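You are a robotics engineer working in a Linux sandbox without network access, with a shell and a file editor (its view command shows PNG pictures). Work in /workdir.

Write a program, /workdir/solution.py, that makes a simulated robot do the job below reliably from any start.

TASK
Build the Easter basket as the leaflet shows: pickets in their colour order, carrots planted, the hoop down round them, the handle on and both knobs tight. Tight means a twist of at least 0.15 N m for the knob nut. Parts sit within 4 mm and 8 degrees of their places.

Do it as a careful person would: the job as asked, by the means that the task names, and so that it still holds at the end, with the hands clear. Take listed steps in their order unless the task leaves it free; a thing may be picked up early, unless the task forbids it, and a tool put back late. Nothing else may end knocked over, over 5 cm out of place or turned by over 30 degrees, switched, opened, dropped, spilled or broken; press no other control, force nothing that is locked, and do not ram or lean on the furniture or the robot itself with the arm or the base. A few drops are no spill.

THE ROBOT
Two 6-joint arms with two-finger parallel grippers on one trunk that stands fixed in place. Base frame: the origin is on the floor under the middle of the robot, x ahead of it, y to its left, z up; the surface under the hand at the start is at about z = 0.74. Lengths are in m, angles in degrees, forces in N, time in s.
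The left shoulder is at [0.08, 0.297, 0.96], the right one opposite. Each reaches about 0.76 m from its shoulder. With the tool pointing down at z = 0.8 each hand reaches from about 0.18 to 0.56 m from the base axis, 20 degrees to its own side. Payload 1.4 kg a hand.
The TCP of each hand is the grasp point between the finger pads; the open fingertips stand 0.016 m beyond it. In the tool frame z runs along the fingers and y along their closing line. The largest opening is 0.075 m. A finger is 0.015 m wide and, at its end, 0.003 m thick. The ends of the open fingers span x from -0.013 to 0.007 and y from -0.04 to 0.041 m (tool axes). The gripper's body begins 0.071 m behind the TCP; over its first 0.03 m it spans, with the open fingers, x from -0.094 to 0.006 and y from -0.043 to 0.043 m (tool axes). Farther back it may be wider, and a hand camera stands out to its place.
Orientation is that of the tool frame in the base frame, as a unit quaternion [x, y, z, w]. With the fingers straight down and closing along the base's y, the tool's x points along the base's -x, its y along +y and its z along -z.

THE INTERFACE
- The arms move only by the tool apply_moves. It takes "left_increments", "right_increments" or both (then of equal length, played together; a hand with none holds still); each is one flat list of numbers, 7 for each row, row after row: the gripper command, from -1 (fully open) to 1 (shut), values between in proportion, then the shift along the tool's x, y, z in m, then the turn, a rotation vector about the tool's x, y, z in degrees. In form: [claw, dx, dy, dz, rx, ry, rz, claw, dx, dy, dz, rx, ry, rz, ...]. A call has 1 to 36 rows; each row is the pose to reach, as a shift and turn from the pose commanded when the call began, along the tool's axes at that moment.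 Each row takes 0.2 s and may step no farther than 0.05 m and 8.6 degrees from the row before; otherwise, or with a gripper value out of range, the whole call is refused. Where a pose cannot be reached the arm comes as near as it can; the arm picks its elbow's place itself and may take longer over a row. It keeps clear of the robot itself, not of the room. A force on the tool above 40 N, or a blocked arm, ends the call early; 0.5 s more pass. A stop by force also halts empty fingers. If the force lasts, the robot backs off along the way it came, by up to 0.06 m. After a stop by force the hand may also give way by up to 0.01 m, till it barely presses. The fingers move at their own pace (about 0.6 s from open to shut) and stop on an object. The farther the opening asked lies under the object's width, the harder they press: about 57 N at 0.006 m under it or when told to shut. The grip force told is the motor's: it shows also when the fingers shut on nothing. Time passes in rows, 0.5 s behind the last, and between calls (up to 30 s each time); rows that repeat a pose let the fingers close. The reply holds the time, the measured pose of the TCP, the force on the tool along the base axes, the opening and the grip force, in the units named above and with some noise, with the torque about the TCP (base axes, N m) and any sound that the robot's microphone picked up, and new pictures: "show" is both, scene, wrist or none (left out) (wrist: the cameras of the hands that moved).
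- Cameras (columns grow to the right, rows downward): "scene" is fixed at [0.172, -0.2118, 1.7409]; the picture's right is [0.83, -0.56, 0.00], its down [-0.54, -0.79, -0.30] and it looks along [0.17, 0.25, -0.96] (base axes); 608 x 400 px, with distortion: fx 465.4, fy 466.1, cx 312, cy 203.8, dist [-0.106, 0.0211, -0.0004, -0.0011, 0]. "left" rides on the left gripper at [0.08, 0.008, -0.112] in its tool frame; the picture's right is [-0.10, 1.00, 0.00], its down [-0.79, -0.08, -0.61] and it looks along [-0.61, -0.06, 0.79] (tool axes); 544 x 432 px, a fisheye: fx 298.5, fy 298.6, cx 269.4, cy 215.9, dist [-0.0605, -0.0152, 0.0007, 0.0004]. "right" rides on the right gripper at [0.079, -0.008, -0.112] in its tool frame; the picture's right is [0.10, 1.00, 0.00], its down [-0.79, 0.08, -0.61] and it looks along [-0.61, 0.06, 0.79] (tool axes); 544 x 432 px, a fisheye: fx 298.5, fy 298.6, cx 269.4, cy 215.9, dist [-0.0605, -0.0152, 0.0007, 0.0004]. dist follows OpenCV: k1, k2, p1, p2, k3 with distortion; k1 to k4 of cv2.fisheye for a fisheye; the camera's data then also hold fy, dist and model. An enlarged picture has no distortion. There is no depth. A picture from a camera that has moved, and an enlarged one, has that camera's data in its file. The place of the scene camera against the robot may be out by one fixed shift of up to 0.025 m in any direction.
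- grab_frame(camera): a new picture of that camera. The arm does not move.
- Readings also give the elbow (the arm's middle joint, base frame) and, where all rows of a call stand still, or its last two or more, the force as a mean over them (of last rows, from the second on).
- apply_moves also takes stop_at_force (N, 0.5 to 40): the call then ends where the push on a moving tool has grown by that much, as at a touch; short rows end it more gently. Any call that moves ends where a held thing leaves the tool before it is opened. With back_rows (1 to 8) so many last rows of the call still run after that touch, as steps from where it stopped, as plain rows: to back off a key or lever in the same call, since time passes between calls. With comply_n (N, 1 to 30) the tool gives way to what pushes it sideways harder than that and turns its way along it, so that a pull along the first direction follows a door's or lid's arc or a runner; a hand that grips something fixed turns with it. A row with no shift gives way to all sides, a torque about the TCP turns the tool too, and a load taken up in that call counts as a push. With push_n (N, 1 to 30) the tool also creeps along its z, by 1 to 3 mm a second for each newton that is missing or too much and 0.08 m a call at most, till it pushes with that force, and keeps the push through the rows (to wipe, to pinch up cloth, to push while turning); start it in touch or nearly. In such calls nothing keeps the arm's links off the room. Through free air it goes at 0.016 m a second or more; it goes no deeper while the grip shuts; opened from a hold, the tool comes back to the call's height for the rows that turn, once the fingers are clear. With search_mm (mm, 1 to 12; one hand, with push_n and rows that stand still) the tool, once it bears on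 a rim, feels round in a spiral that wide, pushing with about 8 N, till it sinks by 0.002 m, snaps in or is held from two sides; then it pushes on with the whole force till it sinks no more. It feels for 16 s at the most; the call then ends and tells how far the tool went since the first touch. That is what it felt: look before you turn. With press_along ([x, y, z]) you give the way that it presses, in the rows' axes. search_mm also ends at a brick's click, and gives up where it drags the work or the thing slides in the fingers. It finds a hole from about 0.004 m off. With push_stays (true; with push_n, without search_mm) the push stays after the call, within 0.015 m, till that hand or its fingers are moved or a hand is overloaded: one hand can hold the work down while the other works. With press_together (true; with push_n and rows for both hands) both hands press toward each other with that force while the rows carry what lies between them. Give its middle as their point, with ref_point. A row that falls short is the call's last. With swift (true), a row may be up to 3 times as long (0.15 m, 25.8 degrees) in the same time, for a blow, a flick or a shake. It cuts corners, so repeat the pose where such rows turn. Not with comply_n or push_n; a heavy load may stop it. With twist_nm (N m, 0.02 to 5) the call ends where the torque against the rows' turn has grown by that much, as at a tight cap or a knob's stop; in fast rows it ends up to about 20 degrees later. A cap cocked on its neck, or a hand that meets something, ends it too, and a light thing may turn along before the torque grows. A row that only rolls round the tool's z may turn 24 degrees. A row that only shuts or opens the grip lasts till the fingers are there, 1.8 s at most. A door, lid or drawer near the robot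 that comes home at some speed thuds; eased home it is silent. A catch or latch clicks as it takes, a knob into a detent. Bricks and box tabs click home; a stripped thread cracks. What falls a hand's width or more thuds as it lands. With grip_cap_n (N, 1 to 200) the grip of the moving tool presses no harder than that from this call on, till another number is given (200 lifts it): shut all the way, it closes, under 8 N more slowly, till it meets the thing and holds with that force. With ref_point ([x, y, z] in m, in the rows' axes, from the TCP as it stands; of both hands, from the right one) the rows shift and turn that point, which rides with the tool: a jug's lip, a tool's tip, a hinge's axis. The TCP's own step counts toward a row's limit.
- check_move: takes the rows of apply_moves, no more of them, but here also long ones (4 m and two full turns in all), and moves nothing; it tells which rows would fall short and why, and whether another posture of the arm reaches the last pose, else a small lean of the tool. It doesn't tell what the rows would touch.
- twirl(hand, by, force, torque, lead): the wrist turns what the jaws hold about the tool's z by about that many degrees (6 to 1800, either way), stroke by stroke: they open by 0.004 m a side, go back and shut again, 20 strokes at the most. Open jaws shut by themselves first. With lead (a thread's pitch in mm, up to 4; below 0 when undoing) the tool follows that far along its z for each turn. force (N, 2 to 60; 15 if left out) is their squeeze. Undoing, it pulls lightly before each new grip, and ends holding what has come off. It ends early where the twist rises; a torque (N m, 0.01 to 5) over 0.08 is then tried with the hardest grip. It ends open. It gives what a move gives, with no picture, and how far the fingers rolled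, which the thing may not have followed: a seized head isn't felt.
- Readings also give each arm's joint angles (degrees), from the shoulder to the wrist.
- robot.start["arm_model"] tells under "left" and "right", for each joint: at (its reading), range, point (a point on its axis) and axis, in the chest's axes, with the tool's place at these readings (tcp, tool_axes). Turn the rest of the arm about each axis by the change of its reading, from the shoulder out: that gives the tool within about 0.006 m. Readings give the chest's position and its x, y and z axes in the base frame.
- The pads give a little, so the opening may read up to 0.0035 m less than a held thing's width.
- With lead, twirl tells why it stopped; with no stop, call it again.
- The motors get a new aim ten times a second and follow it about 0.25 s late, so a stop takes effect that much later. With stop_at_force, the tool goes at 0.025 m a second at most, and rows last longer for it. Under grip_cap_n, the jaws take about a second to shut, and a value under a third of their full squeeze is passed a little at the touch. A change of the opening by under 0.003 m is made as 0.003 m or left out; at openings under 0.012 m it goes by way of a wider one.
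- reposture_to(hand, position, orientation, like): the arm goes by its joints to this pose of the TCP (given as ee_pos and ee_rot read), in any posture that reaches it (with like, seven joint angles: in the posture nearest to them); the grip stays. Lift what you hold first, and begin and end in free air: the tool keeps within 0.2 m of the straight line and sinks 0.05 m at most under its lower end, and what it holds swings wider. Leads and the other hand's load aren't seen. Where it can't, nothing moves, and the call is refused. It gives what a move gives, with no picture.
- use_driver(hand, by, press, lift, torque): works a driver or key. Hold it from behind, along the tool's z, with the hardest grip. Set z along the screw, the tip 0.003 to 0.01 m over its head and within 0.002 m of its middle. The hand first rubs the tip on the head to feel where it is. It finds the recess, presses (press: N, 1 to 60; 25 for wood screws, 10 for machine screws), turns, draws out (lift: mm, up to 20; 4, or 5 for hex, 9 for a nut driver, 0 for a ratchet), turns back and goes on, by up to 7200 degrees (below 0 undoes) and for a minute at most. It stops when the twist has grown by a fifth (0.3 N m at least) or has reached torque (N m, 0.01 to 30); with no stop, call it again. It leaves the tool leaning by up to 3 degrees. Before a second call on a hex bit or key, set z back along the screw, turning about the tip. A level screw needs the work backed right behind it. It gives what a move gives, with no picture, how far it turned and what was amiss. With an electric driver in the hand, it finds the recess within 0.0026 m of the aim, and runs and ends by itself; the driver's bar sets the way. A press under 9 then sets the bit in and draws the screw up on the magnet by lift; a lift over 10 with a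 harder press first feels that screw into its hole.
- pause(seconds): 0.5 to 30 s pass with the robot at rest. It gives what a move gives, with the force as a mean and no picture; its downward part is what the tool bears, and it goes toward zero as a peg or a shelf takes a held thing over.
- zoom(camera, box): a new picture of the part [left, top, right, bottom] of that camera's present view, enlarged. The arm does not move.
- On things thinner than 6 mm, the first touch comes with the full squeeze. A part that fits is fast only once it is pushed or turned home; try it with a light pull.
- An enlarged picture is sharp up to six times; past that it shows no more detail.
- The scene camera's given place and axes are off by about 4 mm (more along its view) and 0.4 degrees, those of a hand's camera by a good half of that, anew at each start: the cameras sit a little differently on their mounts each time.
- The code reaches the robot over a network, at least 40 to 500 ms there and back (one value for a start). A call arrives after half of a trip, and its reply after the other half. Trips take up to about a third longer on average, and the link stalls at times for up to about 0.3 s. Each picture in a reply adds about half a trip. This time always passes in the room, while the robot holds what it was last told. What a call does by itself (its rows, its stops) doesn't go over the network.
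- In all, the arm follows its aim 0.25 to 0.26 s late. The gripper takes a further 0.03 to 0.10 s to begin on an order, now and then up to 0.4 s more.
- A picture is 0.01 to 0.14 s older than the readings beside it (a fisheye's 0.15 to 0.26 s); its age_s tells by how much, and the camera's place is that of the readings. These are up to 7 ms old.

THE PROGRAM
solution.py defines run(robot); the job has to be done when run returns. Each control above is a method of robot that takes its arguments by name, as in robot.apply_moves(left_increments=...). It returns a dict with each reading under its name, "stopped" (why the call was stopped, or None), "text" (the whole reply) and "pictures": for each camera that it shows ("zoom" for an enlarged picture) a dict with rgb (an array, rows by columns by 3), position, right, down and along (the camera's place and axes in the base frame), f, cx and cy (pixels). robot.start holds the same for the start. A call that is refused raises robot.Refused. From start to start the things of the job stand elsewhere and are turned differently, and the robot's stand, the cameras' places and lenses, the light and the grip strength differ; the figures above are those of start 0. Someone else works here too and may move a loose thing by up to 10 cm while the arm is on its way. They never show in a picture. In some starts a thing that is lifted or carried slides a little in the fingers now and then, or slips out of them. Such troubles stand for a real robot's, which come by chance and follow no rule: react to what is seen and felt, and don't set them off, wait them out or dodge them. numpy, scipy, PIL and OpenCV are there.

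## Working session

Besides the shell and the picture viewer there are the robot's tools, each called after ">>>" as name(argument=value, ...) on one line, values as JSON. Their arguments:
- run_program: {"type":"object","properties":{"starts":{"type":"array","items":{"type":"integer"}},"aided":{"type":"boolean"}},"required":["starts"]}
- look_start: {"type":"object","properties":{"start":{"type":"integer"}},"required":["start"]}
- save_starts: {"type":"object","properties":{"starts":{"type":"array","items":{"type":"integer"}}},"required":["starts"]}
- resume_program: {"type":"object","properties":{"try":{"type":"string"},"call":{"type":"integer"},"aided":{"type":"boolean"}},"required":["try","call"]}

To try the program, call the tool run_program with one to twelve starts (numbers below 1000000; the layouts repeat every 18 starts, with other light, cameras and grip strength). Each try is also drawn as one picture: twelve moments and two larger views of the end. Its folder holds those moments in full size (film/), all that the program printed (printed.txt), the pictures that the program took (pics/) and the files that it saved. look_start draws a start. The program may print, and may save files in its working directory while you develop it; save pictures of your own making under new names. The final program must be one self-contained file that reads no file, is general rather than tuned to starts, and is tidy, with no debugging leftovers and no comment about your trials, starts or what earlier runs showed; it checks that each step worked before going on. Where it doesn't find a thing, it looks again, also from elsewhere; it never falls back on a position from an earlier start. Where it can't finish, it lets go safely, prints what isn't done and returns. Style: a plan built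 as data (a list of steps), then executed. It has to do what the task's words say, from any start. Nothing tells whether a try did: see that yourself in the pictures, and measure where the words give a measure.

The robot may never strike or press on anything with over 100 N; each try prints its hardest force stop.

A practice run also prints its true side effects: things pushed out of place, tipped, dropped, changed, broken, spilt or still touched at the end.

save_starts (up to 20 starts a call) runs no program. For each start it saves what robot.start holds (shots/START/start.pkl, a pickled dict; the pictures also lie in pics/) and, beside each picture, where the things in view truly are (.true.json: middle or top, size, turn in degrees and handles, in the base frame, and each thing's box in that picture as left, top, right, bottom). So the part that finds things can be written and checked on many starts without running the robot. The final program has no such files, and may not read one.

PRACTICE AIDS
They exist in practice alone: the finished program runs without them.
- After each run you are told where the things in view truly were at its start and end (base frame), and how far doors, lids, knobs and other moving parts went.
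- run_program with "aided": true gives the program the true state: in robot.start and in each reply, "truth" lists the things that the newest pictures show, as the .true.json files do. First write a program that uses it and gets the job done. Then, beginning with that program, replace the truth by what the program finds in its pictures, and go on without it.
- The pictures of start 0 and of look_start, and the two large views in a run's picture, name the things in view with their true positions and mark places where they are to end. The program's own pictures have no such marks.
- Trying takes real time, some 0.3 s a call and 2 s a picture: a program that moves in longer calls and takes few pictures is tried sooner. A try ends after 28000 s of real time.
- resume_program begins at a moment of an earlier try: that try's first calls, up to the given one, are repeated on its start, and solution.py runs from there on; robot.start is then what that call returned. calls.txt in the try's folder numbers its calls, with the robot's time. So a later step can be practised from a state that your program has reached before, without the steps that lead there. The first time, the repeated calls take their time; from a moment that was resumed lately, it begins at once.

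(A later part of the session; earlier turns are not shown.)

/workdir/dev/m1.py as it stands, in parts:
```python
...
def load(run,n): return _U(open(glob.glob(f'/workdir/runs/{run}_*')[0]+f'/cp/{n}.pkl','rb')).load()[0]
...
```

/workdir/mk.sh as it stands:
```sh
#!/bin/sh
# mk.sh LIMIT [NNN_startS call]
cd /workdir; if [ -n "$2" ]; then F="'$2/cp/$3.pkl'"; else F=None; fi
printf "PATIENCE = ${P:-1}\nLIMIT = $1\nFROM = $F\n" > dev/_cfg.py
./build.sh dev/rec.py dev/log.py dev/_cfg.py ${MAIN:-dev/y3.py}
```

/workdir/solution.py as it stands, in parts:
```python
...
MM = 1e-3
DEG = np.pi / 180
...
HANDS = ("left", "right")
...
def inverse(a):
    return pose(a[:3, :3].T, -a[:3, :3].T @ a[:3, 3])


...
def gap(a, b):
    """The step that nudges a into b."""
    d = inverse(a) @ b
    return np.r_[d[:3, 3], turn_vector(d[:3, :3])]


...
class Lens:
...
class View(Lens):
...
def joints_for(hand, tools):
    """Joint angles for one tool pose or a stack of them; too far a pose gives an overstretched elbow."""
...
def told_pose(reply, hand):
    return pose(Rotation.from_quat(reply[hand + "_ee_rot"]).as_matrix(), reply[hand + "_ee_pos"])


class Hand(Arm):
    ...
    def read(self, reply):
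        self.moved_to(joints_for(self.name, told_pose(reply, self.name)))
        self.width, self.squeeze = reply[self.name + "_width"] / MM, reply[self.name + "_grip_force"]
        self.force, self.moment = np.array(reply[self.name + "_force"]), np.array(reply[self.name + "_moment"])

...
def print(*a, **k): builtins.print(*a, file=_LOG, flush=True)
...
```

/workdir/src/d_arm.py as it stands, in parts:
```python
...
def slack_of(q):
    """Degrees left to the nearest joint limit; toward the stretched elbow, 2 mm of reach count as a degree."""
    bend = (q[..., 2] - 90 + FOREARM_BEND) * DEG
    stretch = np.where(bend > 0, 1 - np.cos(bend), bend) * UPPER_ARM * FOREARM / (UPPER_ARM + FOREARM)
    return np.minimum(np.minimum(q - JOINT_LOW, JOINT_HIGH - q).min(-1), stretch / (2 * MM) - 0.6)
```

```bash
cd /workdir && awk '/^\[32[0-9]\]/{p=1} /^\[385\]/{exit} p' runs/076_start2081/log.txt | cut -c1-170
```

```text
[321] t596 r travel [ 0.239 -0.083  0.984] err [ 1.  -0.1  0.8  0.2 -0.   0.2] F [1.6 2.1 2.1] M [-0.08 -0.01  0.02] w 74.9 0.1
[323] t597 l glide z114.0 err [ 0.3  0.1 -1.2 -0.1  0.1 -0. ] F [-0.4 -0.1  1.4] M [0.   0.01 0.02] w 4.3 50.8
   [324] see r base share 0.93/0.94 n 164 moved [ 0.7 -0.   0.6 -0.   0.  -0.2]
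   [324] see r blue picket share 0.83/0.83 n 110 moved [-0.8  0.5 -0.7  0.2  0.3  0.2]
   [324] see r blue picket share 0.84/0.84 n 109 moved [-0.   0.7 -0.1  0.5 -1.   0.5]
   [325] see l base share 0.99/0.99 n 65 moved [ 1.   0.6  0.3  0.   0.  -0. ]
   [325] see l blue picket share 0.99/0.99 n 53 moved [ 0.1  0.   0.1  0.1 -0.1 -0. ]
[326] t600 l glide z94.5 err [ 0.5  0.3  0.4 -0.1 -0.2  0.2] F [0.3 0.5 1.4] M [0.03 0.02 0.02] w 4.3 51.3
[327] t601 l glide z87.5 err [ 0.3  0.1  1.7  0.1 -0.2 -0.1] F [-0.8 -0.9  4.3] M [0.1  0.01 0.  ] w 4.3 50.8
   miss [-0.6  0.2 -1.3  0.2  0.1]
[329] t603 l grip 19  F [ 1.4 -1.1  0. ] M [0.03 0.03 0.02] w 19.1 0.1
[330] t605 l glide z126.7 err [ 0.9  0.6 -0.1  0.  -0.  -0. ] F [ 0.3 -0.6 -3. ] M [-0.03 -0.04 -0.05] w 19.1 0.0
   [331] see l base share 0.96/0.97 n 217 moved [ 0.3  0.1 -0.2  0.1  0.3  0. ]
   [331] see l base share 0.96/0.97 n 217 moved [ 0.3  0.1 -0.2  0.1  0.3  0. ]
   [331] see l blue picket share 0.98/0.98 n 57 moved [ 0.   0.2 -0.   0.  -0.2  0.2]
   [331] see l picket rack share 0.97/0.97 n 115 moved [-0.2 -0.2 -0.3  0.   0.1 -0.1]
   [331] see l carrot rack share 1.00/1.00 n 150 moved [ 0.  -0.5  0.   0.  -0.1  0.1]
   [331] see l hoop share 0.92/0.92 n 372 moved [ 0.2 -0.   0.   0.   0.  -0. ]
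   [331] see l handle share 0.95/0.95 n 38 moved [ 0.  -0.2  0.   0.  -0.   0. ]
   [331] see l knob nut share 0.99/0.99 n 78 moved [ 0.2  0.1  0.  -0.   0.  -0. ]
   [331] see l knob nut share 0.97/0.97 n 72 moved [-0.1 -0.  -0.3  0.   0.  -0. ]
FITTED ('blue picket', array([0. , 0.2, 0. , 0.1, 0.2]))
CHECKPOINT 331 fitted 10 real 680
== TAKE left lilac picket tilt 40 [0.585 0.204 0.746]
[332] t612 r travel [ 0.25 -0.45  1.  ] err [ 1.1  0.8 -0.2 -0.3 -0.1 -0. ] F [2.7 0.5 1.4] M [ 0.05  0.07 -0.02] w 74.9 0.1
[333] t619 l travel [0.58  0.23  0.854] err [-0.1  0.   8.6 -0.6  0.2  0.6] F [-4.3 -0.5 -0.8] M [-0.01 -0.01 -0.02] w 19.1 0.0
   [334] see l base share 0.85/0.89 n 340 moved [-0.2  0.4 -1.2 -0.1 -0.1 -0.1]
   [334] see l picket rack share 1.00/1.00 n 187 moved [ 1.6 -0.4 -0.3  0.2 -0.1  0. ]
   [334] see l lilac picket share 0.99/0.99 n 59 moved [ 0.  -0.  -0.5  1.6  0.1  0. ]
   [334] see l base share 0.84/0.88 n 341 moved [ 0.6 -0.7 -0.3 -0.  -0.1 -0.2]
   [334] see l base share 0.85/0.90 n 341 moved [ 1.3 -0.5 -0.5 -0.1 -0.1 -0.4]
   [334] see l carrot rack share 0.98/0.98 n 100 moved [ 0.1  0.2 -0.2 -0.  -0.1 -0.1]
   [334] see l hoop share 0.70/0.70 n 230 moved [-0.1 -0.1 -0.6  0.   0.1 -0. ]
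   [334] see l hoop share 0.70/0.70 n 231 moved [-1.9  0.4 -0.3  0.1  0.1 -0.2]
   [334] see l knob nut share 1.00/1.00 n 61 moved [ 0.2 -0.  -1.   0.1 -0.1  0. ]
   [334] see l knob nut share 1.00/1.00 n 74 moved [-0.9 -0.4 -1.5  0.1  0.1 -0.1]
[335] t621 l glide z113.5 err [-5.3 -0.2 -9.   1.4  0.3 -1. ] F [-5.2 -0.9 -0.9] M [ 0.03 -0.06  0.  ] w 19.1 0.0
   [336] see l base share 0.32/0.36 n 333 moved [  2.8 -10.9  -5.5  -0.1   0.6  -1.4]
   [336] see l picket rack share 0.20/0.26 n 187 moved [-3.4  2.7  1.   0.2  0.8  0. ]
   [336] see l carrot rack share 0.85/0.85 n 91 moved [-10.7  -8.9   3.   -0.7   0.8  -1.7]
   [336] see l picket rack share 0.20/0.26 n 187 moved [-3.4  2.7  1.   0.2  0.8  0. ]
   [336] see l picket rack share 0.48/0.49 n 185 moved [-13.1  16.1  -3.5  -0.1  -0.4   4.2]
   [336] see l lilac picket share 0.02/0.02 n 57 moved [ 0.   1.1  0.   0.2 -0.   0. ]
   [336] see l lilac picket share 0.03/0.03 n 58 moved [ 0.1  1.7 -0.2  1.6  0.5  0.7]
   [336] see l lilac picket share 0.02/0.02 n 57 moved [ 0.   1.1  0.   0.2 -0.   0. ]
   [336] see l lilac picket share 0.03/0.03 n 58 moved [ 0.1  1.7 -0.2  1.6  0.5  0.7]
   [336] see l base share 0.32/0.36 n 333 moved [  2.8 -10.9  -5.5  -0.1   0.6  -1.4]
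   [336] see l base share 0.49/0.52 n 330 moved [  0.1 -19.3  -3.9  -0.5   0.4   2.4]
   [336] see l blue picket share 0.08/0.08 n 35 moved [-3.1  3.8 -0.5 -0.   0.1  0.7]
   [336] see l blue picket share 0.15/0.15 n 20 moved [-0.3  1.   1.8 -3.8 -3.6  0.6]
   [336] see l lilac picket share 0.01/0.01 n 58 moved [ 0.8 -0.9 -0.  -0.  -0.  -0.1]
   [336] see l lilac picket share 0.01/0.01 n 57 moved [ 0.3 -0.3 -0.1  1.1  1.1  0. ]
   [336] see l pink picket share 0.18/0.18 n 114 moved [ 2.  -3.6 -0.2  2.2  0.   2.3]
   [336] see l pink picket share 0.77/0.77 n 142 moved [-8.7 19.1 -1.9 -4.2 14.   2.4]
   [336] see l yellow picket share 0.98/0.98 n 61 moved [ 1.4 -4.  -6.2 -0.5 -2.6 -0.3]
   [336] see l blue picket share 1.00/1.00 n 66 moved [-0.  -0.8 -2.7 -0.4 -2.9  0.6]
   [336] see l carrot share 0.89/0.90 n 53 moved [ 0.8 -4.2 -1.1 -1.4 -0.2 -0.2]
   [336] see l carrot share 0.75/0.79 n 24 moved [-2.6 -1.2 -3.1  0.5 -0.3 -0.3]
   [336] see l carrot share 0.77/0.86 n 25 moved [ -2.2  -1.6  -2.3 -11.8 -10.1   0. ]
   [336] see l carrot rack share 0.96/0.96 n 91 moved [ 0.7 -2.6  3.5 -0.6  0.   0.1]
   [336] see l hoop share 0.57/0.62 n 252 moved [-1.1  0.8 -4.8 -0.5  0.3  0.1]
   [336] see l hoop share 0.41/0.51 n 249 moved [-22.8  -3.4  -0.3  -0.1  -0.1  -9.3]
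   [336] see l knob nut share 1.00/1.00 n 54 moved [-2.3 -4.3  3.1 -0.3  0.3  0.3]
   [336] see l knob nut share 0.99/0.99 n 48 moved [ -2.3   1.8 -16.3   1.7   0.9  -0. ]
[338] t624 l grip 19  F [-1.1 -0.1  0.6] M [ 0.04 -0.01  0.  ] w 19.1 0.1
[339] t626 l glide z136.3 err [-5.9  1.8 -9.7  1.2  0.7 -0.5] F [-3.  -0.8 -2.8] M [ 0.02 -0.04  0.  ] w 19.1 0.0
Trying again: the picket rack is not where it was.
== LOCATE picket rack [0.523 0.163 0.749]
[340] t628 l glide z171.6 err [ 1.8  1.2  4.5 -0.5  0.4  0.7] F [9.  1.8 0.7] M [0.05 0.05 0.01] w 19.1 0.1
[341] t629 l glide z220.9 err [ 0.8  1.5 -2.8  0.2  0.3  0.3] F [8.4 2.3 0.5] M [0.08 0.03 0.05] w 19.1 0.1
   [342] see l base share 0.86/0.90 n 384 moved [-2.   3.1  0.3  0.4  0.1 -0. ]
   [342] see l base share 0.86/0.90 n 384 moved [-2.   3.1  0.3  0.4  0.1 -0. ]
   [342] see l carrot rack share 1.00/1.00 n 101 moved [-5.5  4.4 -0.9  0.2  0.   1.2]
   [342] see l hoop share 0.68/0.72 n 390 moved [ 0.   0.4 -0.4  0.   0.1  0.1]
   [342] see l hoop share 0.69/0.75 n 387 moved [-0.4  0.7 -0.1 -0.   0.1 -0. ]
   [342] see l knob nut share 0.97/0.97 n 72 moved [ 9.2 12.6 -1.  -0.  -0.2  0.1]
   [342] see l knob nut share 1.00/1.00 n 69 moved [  5.4 -40.5   1.1  -0.   -0.2   0.2]
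   [342] see l picket rack share 1.00/1.00 n 159 moved [ 3.9 -0.1  1.8 -0.1  0.1  6.4]
   [342] see l picket rack share 0.67/0.67 n 169 moved [ 5.7  3.2  4.7  1.1  0.9 -0.6]
   [342] see l picket rack share 0.18/0.25 n 171 moved [  2.2 -10.3  -4.3   2.6   1.9   5.6]
   [342] see l picket rack share 1.00/1.00 n 159 moved [  0.6 -20.1   2.2  -0.   -0.1  -2.9]
[343] t634 l travel [0.25 0.45 1.  ] err [ 0.9  1.4  1.8 -0.1 -0.5 -0.2] F [1.9 1.9 0.4] M [-0.05 -0.09  0.  ] w 19.1 0.0
   [344] see s base share 0.94/0.95 n 191 moved [ 0.4  0.3 -0.1 -0.   0.  -0.1]
   [344] see s carrot rack share 0.89/0.89 n 150 moved [-0.2  0.7  0.   0.1  0.1 -0.2]
   [344] see s knob nut share 1.00/1.00 n 38 moved [-1.2 -1.  -0.   0.  -0.  -0. ]
   [344] see s picket rack share 1.00/1.00 n 172 moved [-0.8 -0.4 -0.3  0.   0.  -0.1]
   found at [0.522 0.163 0.749] lean 0  low -0.0
CHECKPOINT 344 fitted 9 real 701
== TAKE left pink picket tilt 10 [0.421 0.066 0.746]
[345] t645 l travel [0.425 0.088 0.864] err [-0.6  0.7 -2.3 -0.4 -0.1 -0. ] F [-3.1  1.5  0. ] M [ 0.09  0.04 -0.02] w 19.1 0.1
   [346] see l base share 0.91/0.92 n 197 moved [ 0.9  1.  -0.4  0.3 -0.2 -0.1]
   [346] see l base share 0.91/0.92 n 197 moved [ 0.9  1.  -0.4  0.3 -0.2 -0.1]
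   [346] see l pink picket share 0.25/0.80 n 16 moved [ 0.2 -0.8 -2.4  3.9 -5.7 -0.3]
   [346] see l pink picket share 0.91/0.91 n 26 moved [  0.2  -0.4  -0.1   7.3 -10.   -2.5]
   [346] see l picket rack share 0.96/0.96 n 110 moved [-0.5  1.7  0.1 -0.  -0.2 -0. ]
   [346] see l carrot rack share 1.00/1.00 n 150 moved [-0.5 -1.3  1.1 -0.1  0.2  0.3]
   [346] see l hoop share 0.94/0.94 n 206 moved [-0.  -0.9  0.2  0.  -0.  -0.1]
   [346] see l knob nut share 0.86/0.86 n 71 moved [-0.5 -0.6 -0.2  0.   0.   0. ]
[347] t648 l glide z104.8 err [ 0.1  0.1 -0.6 -0.2  0.1  0.1] F [-1.4  0.2  1.2] M [ 0.07  0.05 -0.02] w 19.1 0.0
   [348] see l base share 0.93/0.93 n 45 moved [-0.1 -0.6  0.1 -0.1  0.  -0.1]
   [348] see l pink picket share 0.00/0.00 n 48 moved [ 0.   0.2  0.2 -0.2  0.4 -0.1]
   [348] see l pink picket share 0.57/0.57 n 33 moved [  0.1  -0.4  -0.2   7.2 -10.4  -1.1]
   [349] see l base share 0.91/0.92 n 195 moved [ 0.1  0.6 -0.5  0.2 -0.1 -0. ]
   [349] see l base share 0.91/0.92 n 195 moved [ 0.1  0.6 -0.5  0.2 -0.1 -0. ]
   [349] see l pink picket share 0.15/0.54 n 15 moved [ 0.1 -0.8 -2.6  3.9 -6.1  0. ]
   [349] see l pink picket share 0.96/0.96 n 30 moved [ -0.2  -1.   -0.8   7.4 -10.4  -3.9]
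   [349] see l picket rack share 0.95/0.95 n 93 moved [-0.3  1.  -0.7 -0.2 -0.3  0.3]
   [349] see l carrot rack share 1.00/1.00 n 150 moved [ 0.1 -0.3  0.3 -0.   0.1  0.1]
   [349] see l hoop share 0.98/0.98 n 172 moved [ 0.  -0.6  0.2  0.  -0.  -0.1]
   [349] see l knob nut share 0.94/0.94 n 70 moved [-0.3 -0.9  0.2 -0.  -0.  -0. ]
[350] t650 l glide z87.1 err [ 0.8 -0.2 -0.4  0.1 -0.1  0.2] F [0.6 0.2 0.4] M [ 0.07  0.04 -0.03] w 19.1 0.1
   [351] see l base share 0.98/0.98 n 43 moved [ 0.1 -0.4  0.2 -0.1  0.1 -0.1]
   [351] see l pink picket share 0.00/0.00 n 47 moved [ 0.  0.  0. -0.  0. -0.]
   [351] see l pink picket share 0.17/0.17 n 54 moved [-0.  -0.1 -0.6  9.2 -9.  -0.7]
   [352] see l base share 0.97/0.98 n 188 moved [ 0.2  0.5 -0.5  0.1 -0.1 -0.1]
   [352] see l base share 0.97/0.98 n 188 moved [ 0.2  0.5 -0.5  0.1 -0.1 -0.1]
   [352] see l pink picket share 0.01/0.01 n 49 moved [ 0.1 -0.   1.  -0.9  1.8  0.3]
   [352] see l pink picket share 0.74/0.95 n 40 moved [ -1.   -1.3  -2.3   7.3 -13.8  -1.2]
   [352] see l picket rack share 0.99/0.99 n 86 moved [ 0.3 -1.3 -0.2 -0.   0.  -0.2]
   [352] see l carrot rack share 1.00/1.00 n 150 moved [ 0.2 -0.4  0.2 -0.   0.1  0.2]
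   [352] see l hoop share 0.98/0.98 n 118 moved [ 0.  -0.2  0.1  0.   0.  -0.1]
   [352] see l knob nut share 0.88/0.88 n 45 moved [-0.2 -0.2 -0.2  0.   0.   0. ]
[353] t656 l glide z87.6 err [ 5.   4.1  2.6 -0.3 -1.7 -0.2] F [-2.8  3.  -0.5] M [ 0.01 -0.11 -0.03] w 19.1 0.0
[354] t657 l grip 0  F [ 1.2 -0.3 -0.2] M [ 0.03 -0.1  -0.02] w 4.3 51.3
== RIGHT pink picket [ 1.5 -1.8 -2.1  3.4  2.4]
[355] t659 l glide z90.2 err [-0.6  0.2  0.1  0.1 -0.1  0.2] F [-5.6  3.3  0.5] M [-0.04 -0.08  0.04] w 4.3 51.0
[356] t662 l glide z118.4 err [ 0.6 -0.3 -1.7 -0.   0.   0.1] F [-0.1 -0.3 -1.3] M [-0.02 -0.08  0.  ] w 4.3 51.2
   [357] see l base share 0.95/0.96 n 124 moved [ 6.5 -0.6 -0.7  0.1 -0.2  1.5]
   [357] see l base share 0.45/0.47 n 86 moved [ 7.3  3.8 -7.   4.8  1.9  0.2]
   [357] see l base share 0.94/0.96 n 122 moved [ 7.  -0.5 -0.4  0.3  0.3  1.7]
   [358] see l base share 0.54/0.55 n 47 moved [ 5.8 -1.1  0.1 -0.2 -0.1  1.6]
   [358] see l base share 0.91/0.91 n 46 moved [ 6.7 -1.4 -0.2  0.1  0.3  1.5]
   [358] see l pink picket share 0.66/0.66 n 64 moved [-0.1 -0.1  0.5 -0.1  0.3 -0. ]
   [358] see l pink picket share 0.99/0.99 n 63 moved [15.8 -2.1  2.1 -1.4 -9.7  0.1]
== LOWER left pink picket base [0.414 0.062 0.747]
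[359] t665 l travel [0.415 0.062 0.86 ] err [ 8.6  1.8 -0.6  0.6 -2.   0. ] F [-2.3  1.2 -0.8] M [ 0.09 -0.14  0.05] w 4.3 50.8
   [360] see l base share 0.91/0.92 n 137 moved [ 2.1 -0.1  0.2  0.1 -0.2  0.1]
   [360] see l base share 0.91/0.92 n 137 moved [ 2.1 -0.1  0.2  0.1 -0.2  0.1]
   [360] see l pink picket share 0.99/1.00 n 63 moved [ 0.2 -0.2 -0.5 -0.1 -0.8 -0. ]
   [360] see l picket rack share 1.00/1.00 n 94 moved [-1.8  0.3 -0.5 -0.   0.2  0.1]
   [360] see l carrot rack share 1.00/1.00 n 150 moved [-0.3 -0.3  0.3 -0.1  0.1 -0.1]
   [360] see l hoop share 0.95/0.95 n 199 moved [-0.2 -0.8 -0.5  0.   0.  -0.1]
   [360] see l knob nut share 0.92/0.92 n 36 moved [-0.2  0.9 -1.4  0.1  0.2  0.1]
== NO WITNESS
[361] t667 l glide z117.3 err [ 9.1  1.8  1.8  0.5 -2.5 -0.1] F [0.6 1.7 2. ] M [ 0.08 -0.1  -0.01] w 4.3 51.3
   [362] see l base share 0.74/0.74 n 34 moved [ 0.  -0.5 -0.  -0.   0.   0.1]
   [362] see l pink picket share 0.94/1.00 n 49 moved [-0.2  0.   0.6 -0.   0.6 -0. ]
[363] t670 l glide z96.0 err [11.4  0.3  8.3  1.3 -2.6 -0.4] F [3.1 1.2 5.5] M [ 0.1  -0.1  -0.02] w 4.3 50.7
   BLOCKED 1 [-13.8   7.6   0.3] aim [-0.1  0.1  0. ]
[364] t672 l glide z117.0 err [ 9.4  1.2 -1.9  0.8 -2.3 -0.1] F [ 2.3  0.8 -1.4] M [ 0.06 -0.15 -0.01] w 4.3 51.4
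   [365] see l base share 0.74/0.74 n 34 moved [ 1.3 -1.3 -0.1 -0.1 -0.1  0.2]
   [365] see l pink picket share 0.94/1.00 n 52 moved [-0.5  0.   0.2 -0.   0.6 -0. ]
[366] t674 l glide z95.9 err [ 5.8 -1.6  8.1  1.1 -0.7 -0.3] F [-1.8  2.3  4.2] M [ 0.02 -0.09 -0.02] w 4.3 51.3
   BLOCKED 2 [-5.   5.7  0.3] aim [ 0.  -0.2 -0. ]
[367] t675 l glide z111.9 err [ 3.6 -3.  -0.6  0.8 -0.5  0.1] F [ 0.7  0.  -1.2] M [ 0.01 -0.09  0.02] w 4.3 51.3
[368] t677 l glide z95.9 err [ 4.  -3.8  7.9  1.3 -0.4  0. ] F [ 1.9 -0.5  5.8] M [ 0.05 -0.07  0.  ] w 4.3 51.1
   BLOCKED 3 [-1.2  6.2 -0.1] aim [-0.  -0.2 -0. ]
[369] t679 l glide z116.9 err [ 3.3 -2.6 -0.7  0.8 -0.2 -0.1] F [ 1.3 -1.7 -1.6] M [-0.07 -0.06  0.04] w 4.3 51.1
   [370] see l base share 0.89/0.89 n 28 moved [-0.3 -1.7  0.  -0.1 -0.   0.3]
   [370] see l pink picket share 0.95/1.00 n 58 moved [-0.6 -0.1 -1.1 -0.2 -0.3 -0.1]
[371] t681 l glide z96.4 err [ 2.9 -3.9  7.3  1.3 -0.2 -0.4] F [-3.2  2.6  6.3] M [-0.16 -0.06 -0.03] w 4.3 51.0
   BLOCKED 4 [0.5 5.3 0.3] aim [ 0.  -0.2  0. ]
[372] t683 l glide z112.4 err [ 2.4 -3.4  2.6  1.1 -0.1 -0. ] F [-5.1  2.8 -1.1] M [-0.01 -0.06  0.01] w 4.3 51.0
[373] t685 l glide z96.4 err [ 4.1 -3.5  7.4  1.3 -0.4 -0.3] F [ 2.2 -2.1  6.3] M [ 0.01 -0.02  0.06] w 4.3 50.6
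   BLOCKED 5 [-1.3  5.4  0.2] aim [-0.1 -0.1  0. ]
[374] t686 l glide z112.4 err [ 3.7 -3.3 -0.8  1.1 -0.3 -0.1] F [ 1.5 -2.  -2.3] M [-0.06 -0.09  0.04] w 4.3 50.8
[375] t688 l glide z96.4 err [ 4.6 -3.7  7.3  1.5 -0.5 -0. ] F [ 1.6 -1.4  6. ] M [-0.01  0.03  0.03] w 4.3 50.9
   BLOCKED 6 [-1.4  5.6 -0.1] aim [ 0.1 -0.1  0. ]
[376] t690 l glide z117.4 err [ 3.6 -3.1  0.9  0.9 -0.3 -0.3] F [-3.9  2.6 -1.5] M [-0.12 -0.12 -0.04] w 4.3 51.2
   [377] see l base share 0.87/0.87 n 31 moved [ 0.  -1.5  0.3 -0.1  0.1  0.2]
   [377] see l pink picket share 0.95/1.00 n 58 moved [-0.7 -0.1 -0.9 -0.1 -0.  -0. ]
[378] t692 l glide z96.7 err [ 3.6 -4.7  7.4  1.5 -0.2 -0.1] F [ 0.7 -0.7  5.6] M [-0.03  0.02  0.01] w 4.3 51.4
   BLOCKED 7 [ 0.9  5.7 -0. ] aim [ 0.1 -0.1  0. ]
[379] t694 l glide z112.7 err [ 3.1 -3.9 -2.   1.1 -0.1  0. ] F [ 0.5 -0.2 -1.5] M [-0.09 -0.09  0.03] w 4.3 50.7
[380] t695 l glide z96.7 err [ 3.8 -4.3  7.   1.6 -0.4  0. ] F [-1.3  0.4  4.8] M [-0.09 -0.01  0.  ] w 4.3 50.5
   BLOCKED 8 [-0.1  5.1 -0.1] aim [ 0.1 -0.1  0. ]
[381] t696 l glide z112.7 err [ 3.2 -3.9  1.2  1.1 -0.1 -0.1] F [-4.3  1.3 -1.9] M [-0.07 -0.12 -0.01] w 4.3 50.6
[382] t698 l glide z96.7 err [ 4.6 -4.5  7.4  1.7 -0.5  0.1] F [ 0.2 -0.9  5.4] M [ 0.01 -0.01  0.01] w 4.3 50.5
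   BLOCKED 9 [-0.8  5.5 -0.3] aim [ 0.1 -0.1  0. ]
[383] t700 l glide z117.7 err [ 3.9 -3.5  0.7  1.2 -0.3 -0.2] F [ 0.9 -0.3 -1.2] M [-0.07 -0.05 -0.04] w 4.3 51.4
   [384] see l base share 0.89/0.89 n 30 moved [ 0.1 -1.8  0.1 -0.1 -0.   0.3]
   [384] see l pink picket share 0.95/1.00 n 57 moved [ 0.  -0.  -0.6 -0.1 -0.3 -0. ]
```

```bash
cd /workdir && cat dev/n6.py; python3 dev/n6.py 076_start2081 left 330 343; python3 dev/n6.py 076_start2081 left 350 372
```

```text
import pickle, sys
exec(open('/workdir/solution.py').read().split('# ---- dev harness')[0])
np.set_printoptions(precision=1, suppress=True, linewidth=200)
f = open('/workdir/runs/%s/rec.pkl' % sys.argv[1], 'rb'); h = sys.argv[2]; a, b = map(int, sys.argv[3:5])
for n in range(b + 1):
    m, kw, r = pickle.load(f)
    if n == 0: mount = inverse(told_pose(r, h)) @ Lens(r['pictures'][h]).told
    if n >= a:
        if h + '_increments' in kw:
            v = np.array(kw[h + '_increments']).reshape(-1, 7); d = np.diff(np.vstack([np.zeros(7), v]), axis=0)[-3:, 1:4]
            print(n, 'move', len(v), np.linalg.norm(d, axis=1) * 1000, np.array(r[h + '_ee_pos']) * 1000, joints_for(h, told_pose(r, h)), np.array(r[h + '_joint angles']), r['clock'])
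        elif kw.get('camera') == h:
            p = list(r['pictures'].values())[0]; T = Lens(p).told @ inverse(mount)
            print(n, m, T[:3, 3] * 1000, joints_for(h, T), p.get('age_s'), r.get('clock'))
330 move 8 [4.7 4.7 4.7] [369.6  60.6 864.2] [-36.   34.1  85.7  60.5   9.6  66. ] [36.  34.2  0.  85.6 60.6 99.6 66. ] 605.4
331 grab_frame [369.8  60.3 864.1] [-36.   34.2  85.6  60.5   9.6  66. ] 0.19 None
333 move 29 [15.8  3.9  0. ] [573.8 249.3 858.7] [  2.1  62.8  38.8  75.8 -38.6 -82.5] [ -2.1  62.9   0.   38.7  75.9  51.4 -82.5] 618.9
334 grab_frame [573.8 250.  858.3] [  2.2  63.1  38.3  76.2 -38.6 -82.7] 0.21 None
335 move 2 [10.6  4.7] [572.1 248.  842.2] [  2.1  72.   24.7  84.7 -38.9 -82.4] [ -2.1  72.    0.   24.7  84.7  51.2 -82.4] 620.7
336 grab_frame [570.5 248.4 836.2] [  2.1  73.9  22.3  86.2 -38.8 -82.5] 0.203 None
337 move 1 [10.2] [573.2 249.6 841.3] [  2.2  70.7  27.4  82.8 -38.9 -82.5] [ -2.2  70.4   0.   28.   82.4  51.2 -82.5] 622.7
338 move 1 [0.] [574.7 249.6 844.6] [  2.2  70.8  26.4  83.2 -38.8 -82.5] [ -2.2  70.9   0.   26.3  83.3  51.2 -82.4] 623.6
339 move 8 [4.2 4.2 4.2] [566.8 272.2 861.9] [  5.   61.7  40.6  77.5 -39.6 -86. ] [ -5.   61.8   0.   40.4  77.6  50.4 -85.9] 625.9
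340 move 4 [11.3 11.  11. ] [569.2 273.2 910.8] [  5.1  59.8  33.   84.2 -39.6 -86.2] [ -5.1  59.5   0.   33.5  83.9  50.4 -86.2] 627.5
341 move 4 [10.8 10.8 10.8] [570.5 274.3 951.1] [  5.5  52.1  38.8  80.6 -40.3 -86.9] [ -5.5  51.9   0.   39.3  80.3  49.6 -86.8] 629.0
342 grab_frame [570.5 275.3 951.2] [  5.6  52.1  38.8  80.6 -40.4 -87. ] 0.217 None
343 move 18 [22.1 21.4  0. ] [ 235.7  456.1 1003.6] [38.8  5.  94.9 84.   2.2 -7.1] [-38.8   5.    0.   94.9  84.   92.2  -7.1] 634.2
350 move 5 [3.5 3.6 3.5] [427.1 110.3 822.2] [-20.7  41.6  84.9  51.7  -4.1  55.1] [20.7 41.5  0.  84.9 51.7 85.9 55.1] 650.3
351 zoom [427.1 110.1 822.2] [-20.7  41.5  84.9  51.6  -4.2  55.1] 0.191 None
352 grab_frame [427.1 110.1 822.2] [-20.7  41.5  84.9  51.6  -4.2  55.1] 0.207 None
353 move 21 [8.1 1.1 1.1] [421.9  96.4 826.8] [-29.8  39.3  85.8  51.6  14.2  61.8] [ 29.8  39.4   0.   85.7  51.7 104.2  61.9] 656.3
354 move 1 [0.] [420.4  93.8 826.9] [-30.   39.3  85.8  51.7  13.7  61.9] [ 30.   39.3   0.   85.8  51.7 103.7  62. ] 657.4
355 move 5 [0.9 0.9 0.9] [425.3  96.8 827.5] [-28.3  41.9  81.3  55.5  11.   60.5] [ 28.3  41.9   0.   81.3  55.5 101.   60.5] 659.1
356 move 10 [2.8 2.8 2.8] [426.1  96.5 854.3] [-28.3  40.3  77.7  60.7  11.   60.4] [ 28.3  40.3   0.   77.7  60.7 101.1  60.4] 661.8
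357 grab_frame [426.2  96.2 854.6] [-28.3  40.2  77.7  60.7  11.   60.3] 0.192 None
358 zoom [426.3  96.2 854.6] [-28.3  40.3  77.7  60.7  11.   60.3] 0.217 None
359 move 6 [2.4 1.7 0. ] [425.3  94.2 858. ] [-26.4  44.6  70.2  67.8   5.2  58. ] [26.4 44.6  0.  70.1 67.9 95.3 58. ] 664.8
360 grab_frame [425.3  93.9 858.1] [-26.4  44.6  70.1  67.9   5.3  58. ] 0.212 None
361 move 4 [2.4 2.6 2.3] [424.8  92.8 857.2] [-26.6  45.   69.7  68.2   5.2  58.4] [26.6 45.   0.  69.8 68.2 95.3 58.5] 667.1
362 zoom [424.9  92.5 857. ] [-26.6  45.1  69.7  68.2   5.2  58.5] 0.191 None
363 move 7 [3.5 3.4 3.5] [427.5  91.6 842. ] [-26.5  45.5  72.2  64.2   5.2  58.7] [26.5 45.6  0.  72.1 64.3 95.2 58.7] 669.6
364 move 6 [3. 3. 3.] [425.2  92.  853.6] [-26.6  44.9  70.7  66.9   5.2  58.4] [26.6 44.9  0.  70.6 66.9 95.1 58.4] 671.5
365 zoom [425.4  91.7 853.5] [-26.6  44.9  70.6  66.9   5.1  58.4] 0.206 None
366 move 6 [3.5 3.5 3.5] [421.4  88.8 842. ] [-26.8  45.4  72.6  64.8   4.1  58.8] [26.8 45.5  0.  72.6 64.8 94.  58.8] 673.8
367 move 4 [3.5 2.7 2.7] [418.8  87.7 850. ] [-27.1  44.9  71.7  66.6   4.1  58.7] [27.1 44.9  0.  71.6 66.6 94.  58.7] 675.4
368 move 5 [3.1 3.2 3.2] [419.9  88.4 841.8] [-26.8  45.2  73.1  64.6   3.8  58.7] [26.8 45.2  0.  73.1 64.6 93.7 58.7] 677.1
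369 move 5 [3. 3. 3.] [419.1  89.8 854.9] [-26.7  44.5  71.3  67.5   3.9  58.8] [26.7 44.5  0.  71.3 67.4 93.9 58.8] 678.8
370 zoom [419.3  89.6 854.9] [-26.7  44.5  71.3  67.4   3.9  58.7] 0.221 None
371 move 6 [3.3 3.3 3.3] [418.2  87.6 841.6] [-27.1  44.9  73.6  64.3   4.1  59.3] [27.1 44.9  0.  73.6 64.4 94.1 59.3] 681.3
372 move 4 [2.6 2.6 2.6] [418.6  89.5 853.6] [-26.9  44.3  72.   66.8   4.1  58.8] [26.9 44.3  0.  71.9 66.8 94.1 58.9] 682.9
```

```bash
cd /workdir && cat src/e_belief.py
```

```text
# ---------------------------------------------------------------- what is believed

def doubt(millimetres, degrees):
    """The covariance of a nudge, from its spreads along and about the three axes."""
    return np.diag(np.r_[np.broadcast_to(millimetres, 3) * MM, np.broadcast_to(degrees, 3) * DEG] ** 2)


def seen_from(a):
    """Turns a nudge of a frame into the nudge of the frame that rides on it at a."""
    back, (x, y, z) = a[:3, :3].T, a[:3, 3]
    return np.block([[back, back @ np.array([[0, z, -y], [-z, 0, x], [y, -x, 0]])], [np.zeros((3, 3)), back]])


def doubt_at(a, millimetres, degrees):
    """The same doubt of a frame, for the frame that rides on it at a."""
    return seen_from(a) @ doubt(millimetres, degrees) @ seen_from(a).T


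class Belief:
    """One Kalman filter over the errors of the arms, the cameras and all things."""

    def __init__(self):
        self.cover, self.members = np.zeros((0, 0)), []

    def enrol(self, member, cover):
        start = len(self.cover)
        self.cover = block_diag(self.cover, cover)
        self.members.append(member)
        return slice(start, len(self.cover))

    def relation(self, a, b):
        """The pose of b in a (None: the room), and how it hangs on the errors."""
        if a is None:
            return b.pose(), b.slope()
        place = inverse(a.pose()) @ b.pose()
        return place, b.slope() - seen_from(place) @ a.slope()

    def expect(self, a, b):
        place, slope = self.relation(a, b)
        return place, slope @ self.cover @ slope.T

    def learn(self, a, b, place, information, pull=np.zeros(6)):
        """Take in that b is at `place` in a."""
        total = np.zeros(len(self.cover))
        for _ in range(3):
            now, slope = self.relation(a, b)
            shared = self.cover @ slope.T
            gain = shared @ np.linalg.inv(information @ slope @ shared + np.eye(6))
            step = gain @ (information @ (gap(now, place) + slope @ total) + pull) - total
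            total += step
            for member in self.members:
                member.correct(step[member.block])
        self.cover = self.cover - gain @ information @ shared.T
        self.cover = (self.cover + self.cover.T) / 2


class Node:
    """A frame that is believed to be at `at` in its parent."""

    def __init__(self, belief, at, cover, parent=None):
        self.belief, self.at, self.parent = belief, at, parent
        self.block = belief.enrol(self, cover)

    def pose(self):
        return self.parent.pose() @ self.at if self.parent else self.at

    def slope(self):
        slope = seen_from(self.at) @ self.parent.slope() if self.parent else np.zeros((6, len(self.belief.cover)))
        slope[:, self.block] += np.eye(6)
        return slope

    def correct(self, step):
        self.at = nudged(self.at, step)

    def loosen(self, cover):
        self.belief.cover[self.block, self.block] += cover

    def put(self, parent, at, cover):
        self.parent, self.at = parent, at
        self.belief.cover[self.block] = self.belief.cover[:, self.block] = 0
        self.loosen(cover)

    def pass_to(self, parent):
        """Ride on another parent from now on, without moving."""
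        at, slope = self.belief.relation(parent, self)
        change = np.eye(len(self.belief.cover))
        change[self.block] = slope
        self.belief.cover = change @ self.belief.cover @ change.T
        self.parent, self.at = parent, at

    def rides_on(self, other):
        return self.parent is not None and (self.parent is other or self.parent.rides_on(other))


class Thing(Node):
    def __init__(self, belief, kind):
        super().__init__(belief, np.eye(4), np.zeros((6, 6)))
        self.kind, self.name = kind, kind.name
        self.found, self.fallen, self.askew, self.seat, self.false_alarms = False, False, False, None, 0

    @property
    def shape(self):
        pinched = self.name == "carrot" and isinstance(self.parent, Arm)
        return carrot_shape(round(self.parent.width * 2) / 2) if pinched else self.kind.shape

    def put(self, parent, at, cover):
        super().put(parent, at, cover)
        self.seat, self.askew = None, False

    def loosen(self, cover):
        free = np.r_[np.ones(5), not self.kind.round]
        super().loosen(cover * free * free[:, None])

    def turn_round(self):
        """Swap the names of its two equal ends."""
        signs = np.array([-1, -1, 1, -1, -1, 1])
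        self.belief.cover[self.block] *= signs[:, None]
        self.belief.cover[:, self.block] *= signs
        self.at = self.at @ about("z", 180)

    def middle(self):
        return carry(self.pose(), self.shape.middle)

    def corners(self):
        return carry(self.pose(), self.shape.corners)

    def depth(self):
        """How far (mm) it must be lifted to be out of its seat, or of whatever it may have fallen into."""
        if self.askew:
            return HOLE_DEPTH if self.shape.size < SMALL else STUD_TOP - (self.corners()[:, 2].min() - TABLE) / MM
        return max(self.seat.levels, default=0) - self.seat.miss(self).height if self.seat else 0.0

    def leaning(self, height):
        """The pose of its seat, moved with its lean: tilted for a round thing, else shifted as far as it leans at that height."""
        if self.kind.round:
            return self.pose() @ about("z", -yaw_of(inverse(self.seat.pose()) @ self.pose()))
        return shift(*carry(self.pose(), (0, 0, height)) - carry(self.seat.pose(), (0, 0, height))) @ self.seat.pose()

    def unrest(self):
        """How it may have moved unnoticed: in the fingers, in its seat, on other things, or on the table."""
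        if isinstance(self.parent, Arm):
            by_faces = self.name.endswith("picket") and not self.parent.grasp.rough
            return doubt_at(self.at, (4, 0.5, 4), (0.6, 7, 0.8) if by_faces else (2, 7, 1.5))
        if self.parent:
            return doubt((0.3, 0.3, 0.5), (5, 5, 1) if self.name == "carrot" else (3, 3, 1))
        if self.askew:
            return doubt_at(shift(*-self.shape.middle), 4, 8)
        return doubt_at(pose(self.at[:3, :3]), (6, 6, 0), (0, 0, 5))


class Arm:
    """Where the tool truly is, given the motors' readings: a model whose errors the pictures teach."""

    SPREADS = {"offset": np.array([1.5, 1.2, 1.5, 2.5, 2.5, 1.5]), "scale": np.full(6, 0.012),
               "sag": np.array([0, 0.1, 0.3, 0.5, 0.2, 0]), "backlash": np.full(6, 0.04),
               "footing": np.r_[np.array([6, 4, 3]) * MM, np.array([0.35, 0.35, 0]) * DEG],
               "lean": np.array([0.5, 1.2, 0.3, 0.4, 1.0, 0.2]) * DEG,
               "hand": np.r_[np.full(3, 0.5 * MM), np.array([0.2, 0.2, 0.8]) * DEG],
               "slack": np.r_[np.full(3, 0.45 * MM), np.full(3, 0.13 * DEG)]}
    BACKLASH = np.array([0.16, 0.08, 0.04, 0.03, 0.07, 0.04])
    MIDDLE = np.array([0, 30, 75, 60, 0, 0])
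    WEIGHTS = ((1, (0, 0, 0.13), 14), (2, (0.12, 0, 0.05), 10), (3, (0, 0, -0.05), 4.5), (4, (0, 0, 0), 4), (5, (0, 0, -0.07), 7))

    def __init__(self, belief, name, q):
        self.belief, self.name, self.parent = belief, name, None
        self.q, self.play, self.load = q, np.zeros(6), (np.zeros(3), 0.0)
        self.spread = np.array(list(self.SPREADS.values()))
        self.error = np.zeros(self.spread.size)
        self.block = belief.enrol(self, np.eye(self.spread.size))
        self._pose = self._slope = None

    def weight_on_joints(self, q):
        frames, torque = links(self.name, q), np.zeros(6)
        for link, point, weight in (*self.WEIGHTS, (6, *self.load)):
            place = carry(frames[link], point)
            for j in range(1, min(link, 4) + 1):
                lever, axis = place - frames[j][:3, 3], frames[j][:3, 0 if j == 4 else 1]
                torque[j] += weight * (lever[0] * axis[1] - lever[1] * axis[0])
        return torque

    def truly(self, q, play, error=None, load=None):
        error = self.error if error is None else error
        load = self.weight_on_joints(q) if load is None else load
        offset, scale, sag, backlash, footing, lean, hand, slack = error.reshape(-1, 6) * self.spread
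        frames = links(self.name, q + offset + scale * (q - self.MIDDLE) + sag * load - (self.BACKLASH + backlash) * play)
        tool = frames[-1]
        tool[:3, :3] = turn(frames[0][:3, :3] @ lean[:3] + lean[3:]) @ tool[:3, :3]
        foot = shift(*SHOULDER_AT[self.name])
        return nudged(nudged(foot, footing) @ inverse(foot) @ tool, hand + slack)

    def reading_for(self, target, play=np.zeros(6)):
        """The joint readings at which the tool is truly at the target."""
        told = target
        for _ in range(4):
            q = joints_for(self.name, told)
            told = tool_at(self.name, q) @ inverse(self.truly(q, play)) @ target
        return joints_for(self.name, told)

    def pose(self):
        if self._pose is None:
            self._pose = self.truly(self.q, self.play)
        return self._pose

    def slope(self):
        if self._slope is None:
            load = self.weight_on_joints(self.q)
            self._slope = np.array([gap(self.pose(), self.truly(self.q, self.play, self.error + step, load)) / 1e-3
                                    for step in np.eye(len(self.error)) * 1e-3]).T
        slope = np.zeros((6, len(self.belief.cover)))
        slope[:, self.block] = self._slope
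        return slope

    def correct(self, step):
        self.error, self._pose = self.error + step, None

    def loosen(self, share):
        """Doubt what has been learnt, by a share of the doubt at the start."""
        self.belief.cover[self.block, self.block] += share * np.eye(len(self.error))

    def rides_on(self, other):
        return False

    def moved_to(self, q):
        change = q - self.q
        kept = np.exp(-np.linalg.norm(change) / 12 - min(np.linalg.norm(change), 0.5) / 10)
        slack = slice(self.block.stop - 6, self.block.stop)
        self.belief.cover[slack] *= kept
        self.belief.cover[:, slack] *= kept
        self.belief.cover[slack, slack] += np.eye(6) * (1 - kept ** 2)
        self.error[-6:] *= kept
        self.q, self.play = q, np.clip(self.play + change / 0.15, -1, 1)
        self._pose = self._slope = None
```

```bash
cd /workdir && cat > dev/q30.py <<'EOF'
import pickle, sys, glob, re
exec(open('/workdir/solution.py').read().split('# ---- dev harness')[0])
np.set_printoptions(precision=1, suppress=True, linewidth=200)
for d in sorted(sum((glob.glob(f'/workdir/runs/{a}*') for a in sys.argv[1:]), [])):
    try: f = open(d + '/rec.pkl', 'rb')
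    except OSError: continue
    fits = {}
    for l in open(d + '/log.txt'):
        m = re.match(r'\s+\[(\d+)\] see . (.*?) share (\S+)/\S+ n (\d+)', l)
        if m: fits.setdefault(int(m[1]), {}).setdefault(m[2], float(m[3]))
    n, last, ds = -1, {}, []
    while True:
        try: m, kw, r = pickle.load(f)
        except Exception: break
        n += 1
        if n == 0: mount = {h: inverse(told_pose(r, h)) @ Lens(r['pictures'][h]).told for h in HANDS}
        h = kw.get('camera')
        if h in HANDS and m in ('zoom', 'grab_frame'):
            p = list(r['pictures'].values())[0]; T = View(h, p, np.ones(3)).told @ inverse(mount[h]) if 0 else Lens(p).told @ inverse(mount[h])
            if m == 'zoom' and 0: continue
            g = gap(last[h], T); dm, dd = np.linalg.norm(g[:3]) / MM, np.linalg.norm(g[3:]) / DEG
            ds.append(dm)
            if dm > 1.8: print(d[-4:], n, h, m, '%.1f mm %.2f deg' % (dm, dd), 'q3 %.0f' % joints_for(h, T)[2], list(fits.get(n, {}).values())[:5])
            last[h] = T
        else:
            for h in HANDS:
                if h + '_ee_pos' in r and h + '_force' in r: last[h] = told_pose(r, h)
    print(d[-4:], 'pictures', len(ds), np.percentile(ds, [50, 90, 99]))
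EOF
python3 dev/q30.py 076 075 072 2>&1 | cut -c1-150
```

```text
2043 pictures 300 [0.7 1.  1.4]
2045 pictures 228 [0.4 0.9 1.3]
2046 pictures 286 [0.5 0.9 1.2]
2048 394 right grab_frame 2.2 mm 0.15 deg q3 115 [0.97, 0.94, 0.96]
2048 pictures 265 [0.7 1.3 1.5]
2049 pictures 259 [0.7 1.1 1.4]
2054 pictures 260 [0.7 1.3 1.5]
2053 pictures 238 [0.5 0.9 1.2]
2055 pictures 248 [0.5 1.1 1.4]
2056 317 left grab_frame 2.5 mm 0.24 deg q3 71 [1.0, 0.97, 0.93, 1.0, 0.75]
2056 667 right zoom 2.0 mm 0.24 deg q3 88 [0.96, 1.0]
2056 pictures 268 [0.8 1.2 1.5]
2063 351 left zoom 5.2 mm 0.16 deg q3 22 [0.34]
2063 355 left zoom 6.6 mm 1.15 deg q3 14 [0.08, 0.06]
2063 pictures 287 [0.8 1.3 1.6]
2068 pictures 376 [0.6 1.1 1.3]
2069 pictures 268 [0.4 0.7 1.2]
2072 pictures 280 [0.5 1.  1.3]
2074 40 left grab_frame 3.5 mm 0.52 deg q3 38 [0.99, 0.98, 0.99, 1.0, 0.93]
2074 pictures 284 [0.6 1.1 1.5]
2076 243 right grab_frame 2.8 mm 0.22 deg q3 41 []
2076 pictures 305 [0.6 1.2 1.6]
2079 353 left zoom 3.3 mm 0.10 deg q3 52 [0.98, 1.0]
2079 533 right zoom 1.9 mm 0.38 deg q3 57 [0.9, 0.83]
2079 pictures 294 [0.6 1.1 1.3]
2081 336 left grab_frame 6.2 mm 0.91 deg q3 22 [0.32, 0.2, 0.85, 0.02, 0.08]
2081 578 left zoom 2.0 mm 0.15 deg q3 118 [1.0, 0.99]
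2081 pictures 315 [0.6 1.  1.5]
2086 533 left grab_frame 1.8 mm 0.21 deg q3 57 [0.94, 0.93, 0.79, 1.0]
2086 634 right grab_frame 3.0 mm 0.56 deg q3 44 [1.0, 0.96, 0.96]
2086 pictures 331 [0.8 1.3 1.6]
```

```bash
cd /workdir && cat dev/t6.py | head -50; P=12 ./mk.sh 99; (python3 dev/t6.py 4 6 9 10 > /tmp/a0.txt 2>&1 & python3 dev/t6.py 11 16 17 > /tmp/a1.txt 2>&1; wait); cat /tmp/a0.txt /tmp/a1.txt; sed -i 's|stretch / (2 \* MM) - 0.6)|stretch / (2 * MM) - 2.8)|' src/d_arm.py; P=12 ./mk.sh 99; (python3 dev/t6.py 4 6 9 10 > /tmp/a0.txt 2>&1 & python3 dev/t6.py 11 16 17 > /tmp/a1.txt 2>&1; wait); cat /tmp/a0.txt /tmp/a1.txt; sed -n 110,202p src/b_parts.py
```

```text
from dv import *
exec(open('dev/y2.py').read()); JOB=lambda r:Builder(r,PLAN)
for s in map(int,sys.argv[1:]):
    f=fake(s); t=time.time(); out=[]
    for k,(step,goals) in enumerate(zip(PLAN,f.seats)):
        st=Seat(None,f.station(k)) if k<6 else Seat(None,f.base.at)
        if np.abs(st.miss(f.base)).max()>0.1:
            c,m=f.moves_for(f.base,st); out.append('[B %s%.1f %.2f %.2f %.0f]'%(m[0][1].name[0],c,*st.at[:2,3],yaw_of(st.at)))
        f.base.at=st.at
        while todo:=f.todo(k):
            c,g,th=f.next_part(todo); c,m=f.moves_for(th,g)
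            out.append(''.join(x[1].name[0].upper() if x[2].rough else x[1].name[0] for x in m[::2])+'%.0f'%c); f.settle(th,g); f.fitted[g]=th
        out.append('|')
    print(s,' '.join(out),'%.0fs'%(time.time()-t),flush=True)
4 [B l1.5 0.52 0.10 90] l5 l1 l1 l4 | l3 l2 | l7 | [B l1.9 0.54 0.15 180] Ll10 l1 l1 Ll9 | l5 | [B l3.0 0.43 -0.15 90] r3 | r0 r5 | 71s
6 [B r1.4 0.49 -0.00 90] l3 l1 l1 l1 | r3 l4 | r7 | [B r4.8 0.50 0.01 180] L10 l3 l1 Ll9 | r4 | [B r1.4 0.44 -0.24 90] r0 | r0 r2 | 89s
9 [B r3.6 0.48 -0.02 90] L9 l1 l1 Ll10 | l4 l3 | r7 | Ll14 l7 l5 Ll14 | r4 | [B r1.4 0.50 -0.18 120] r3 | r3 r2 | 86s
10 [B l1.4 0.49 0.02 90] L10 l1 l1 Ll10 | l3 l2 | l7 | [B l1.4 0.52 0.14 165] Ll12 l1 l2 Ll10 | [B l1.7 0.47 -0.02 75] r4 | [B r0.8 0.50 -0.17 90] r4 | r2 r4 | 68s
11 [B l1.4 0.40 0.02 -120] l1 l2 l1 l2 | l2 l2 | r4 | l3 l1 l2 l6 | r3 | r2 | r2 r4 | 29s
16 [B r2.3 0.46 -0.09 -60] l5 l5 l2 l7 | r2 r4 | r3 | Ll11 l2 l2 Ll11 | r3 | [B r0.8 0.43 -0.18 -105] r3 | r0 r3 | 85s
17 [B l1.0 0.43 0.03 45] l2 l1 l1 l2 | l2 l2 | l6 | L9 l2 l2 Ll10 | r4 | [B r0.6 0.40 -0.04 90] r1 | r1 l5 | 61s
Still running in the background as job /tmp/bash_jobs.1000/8d31305a1c21 (pid 20775).
```

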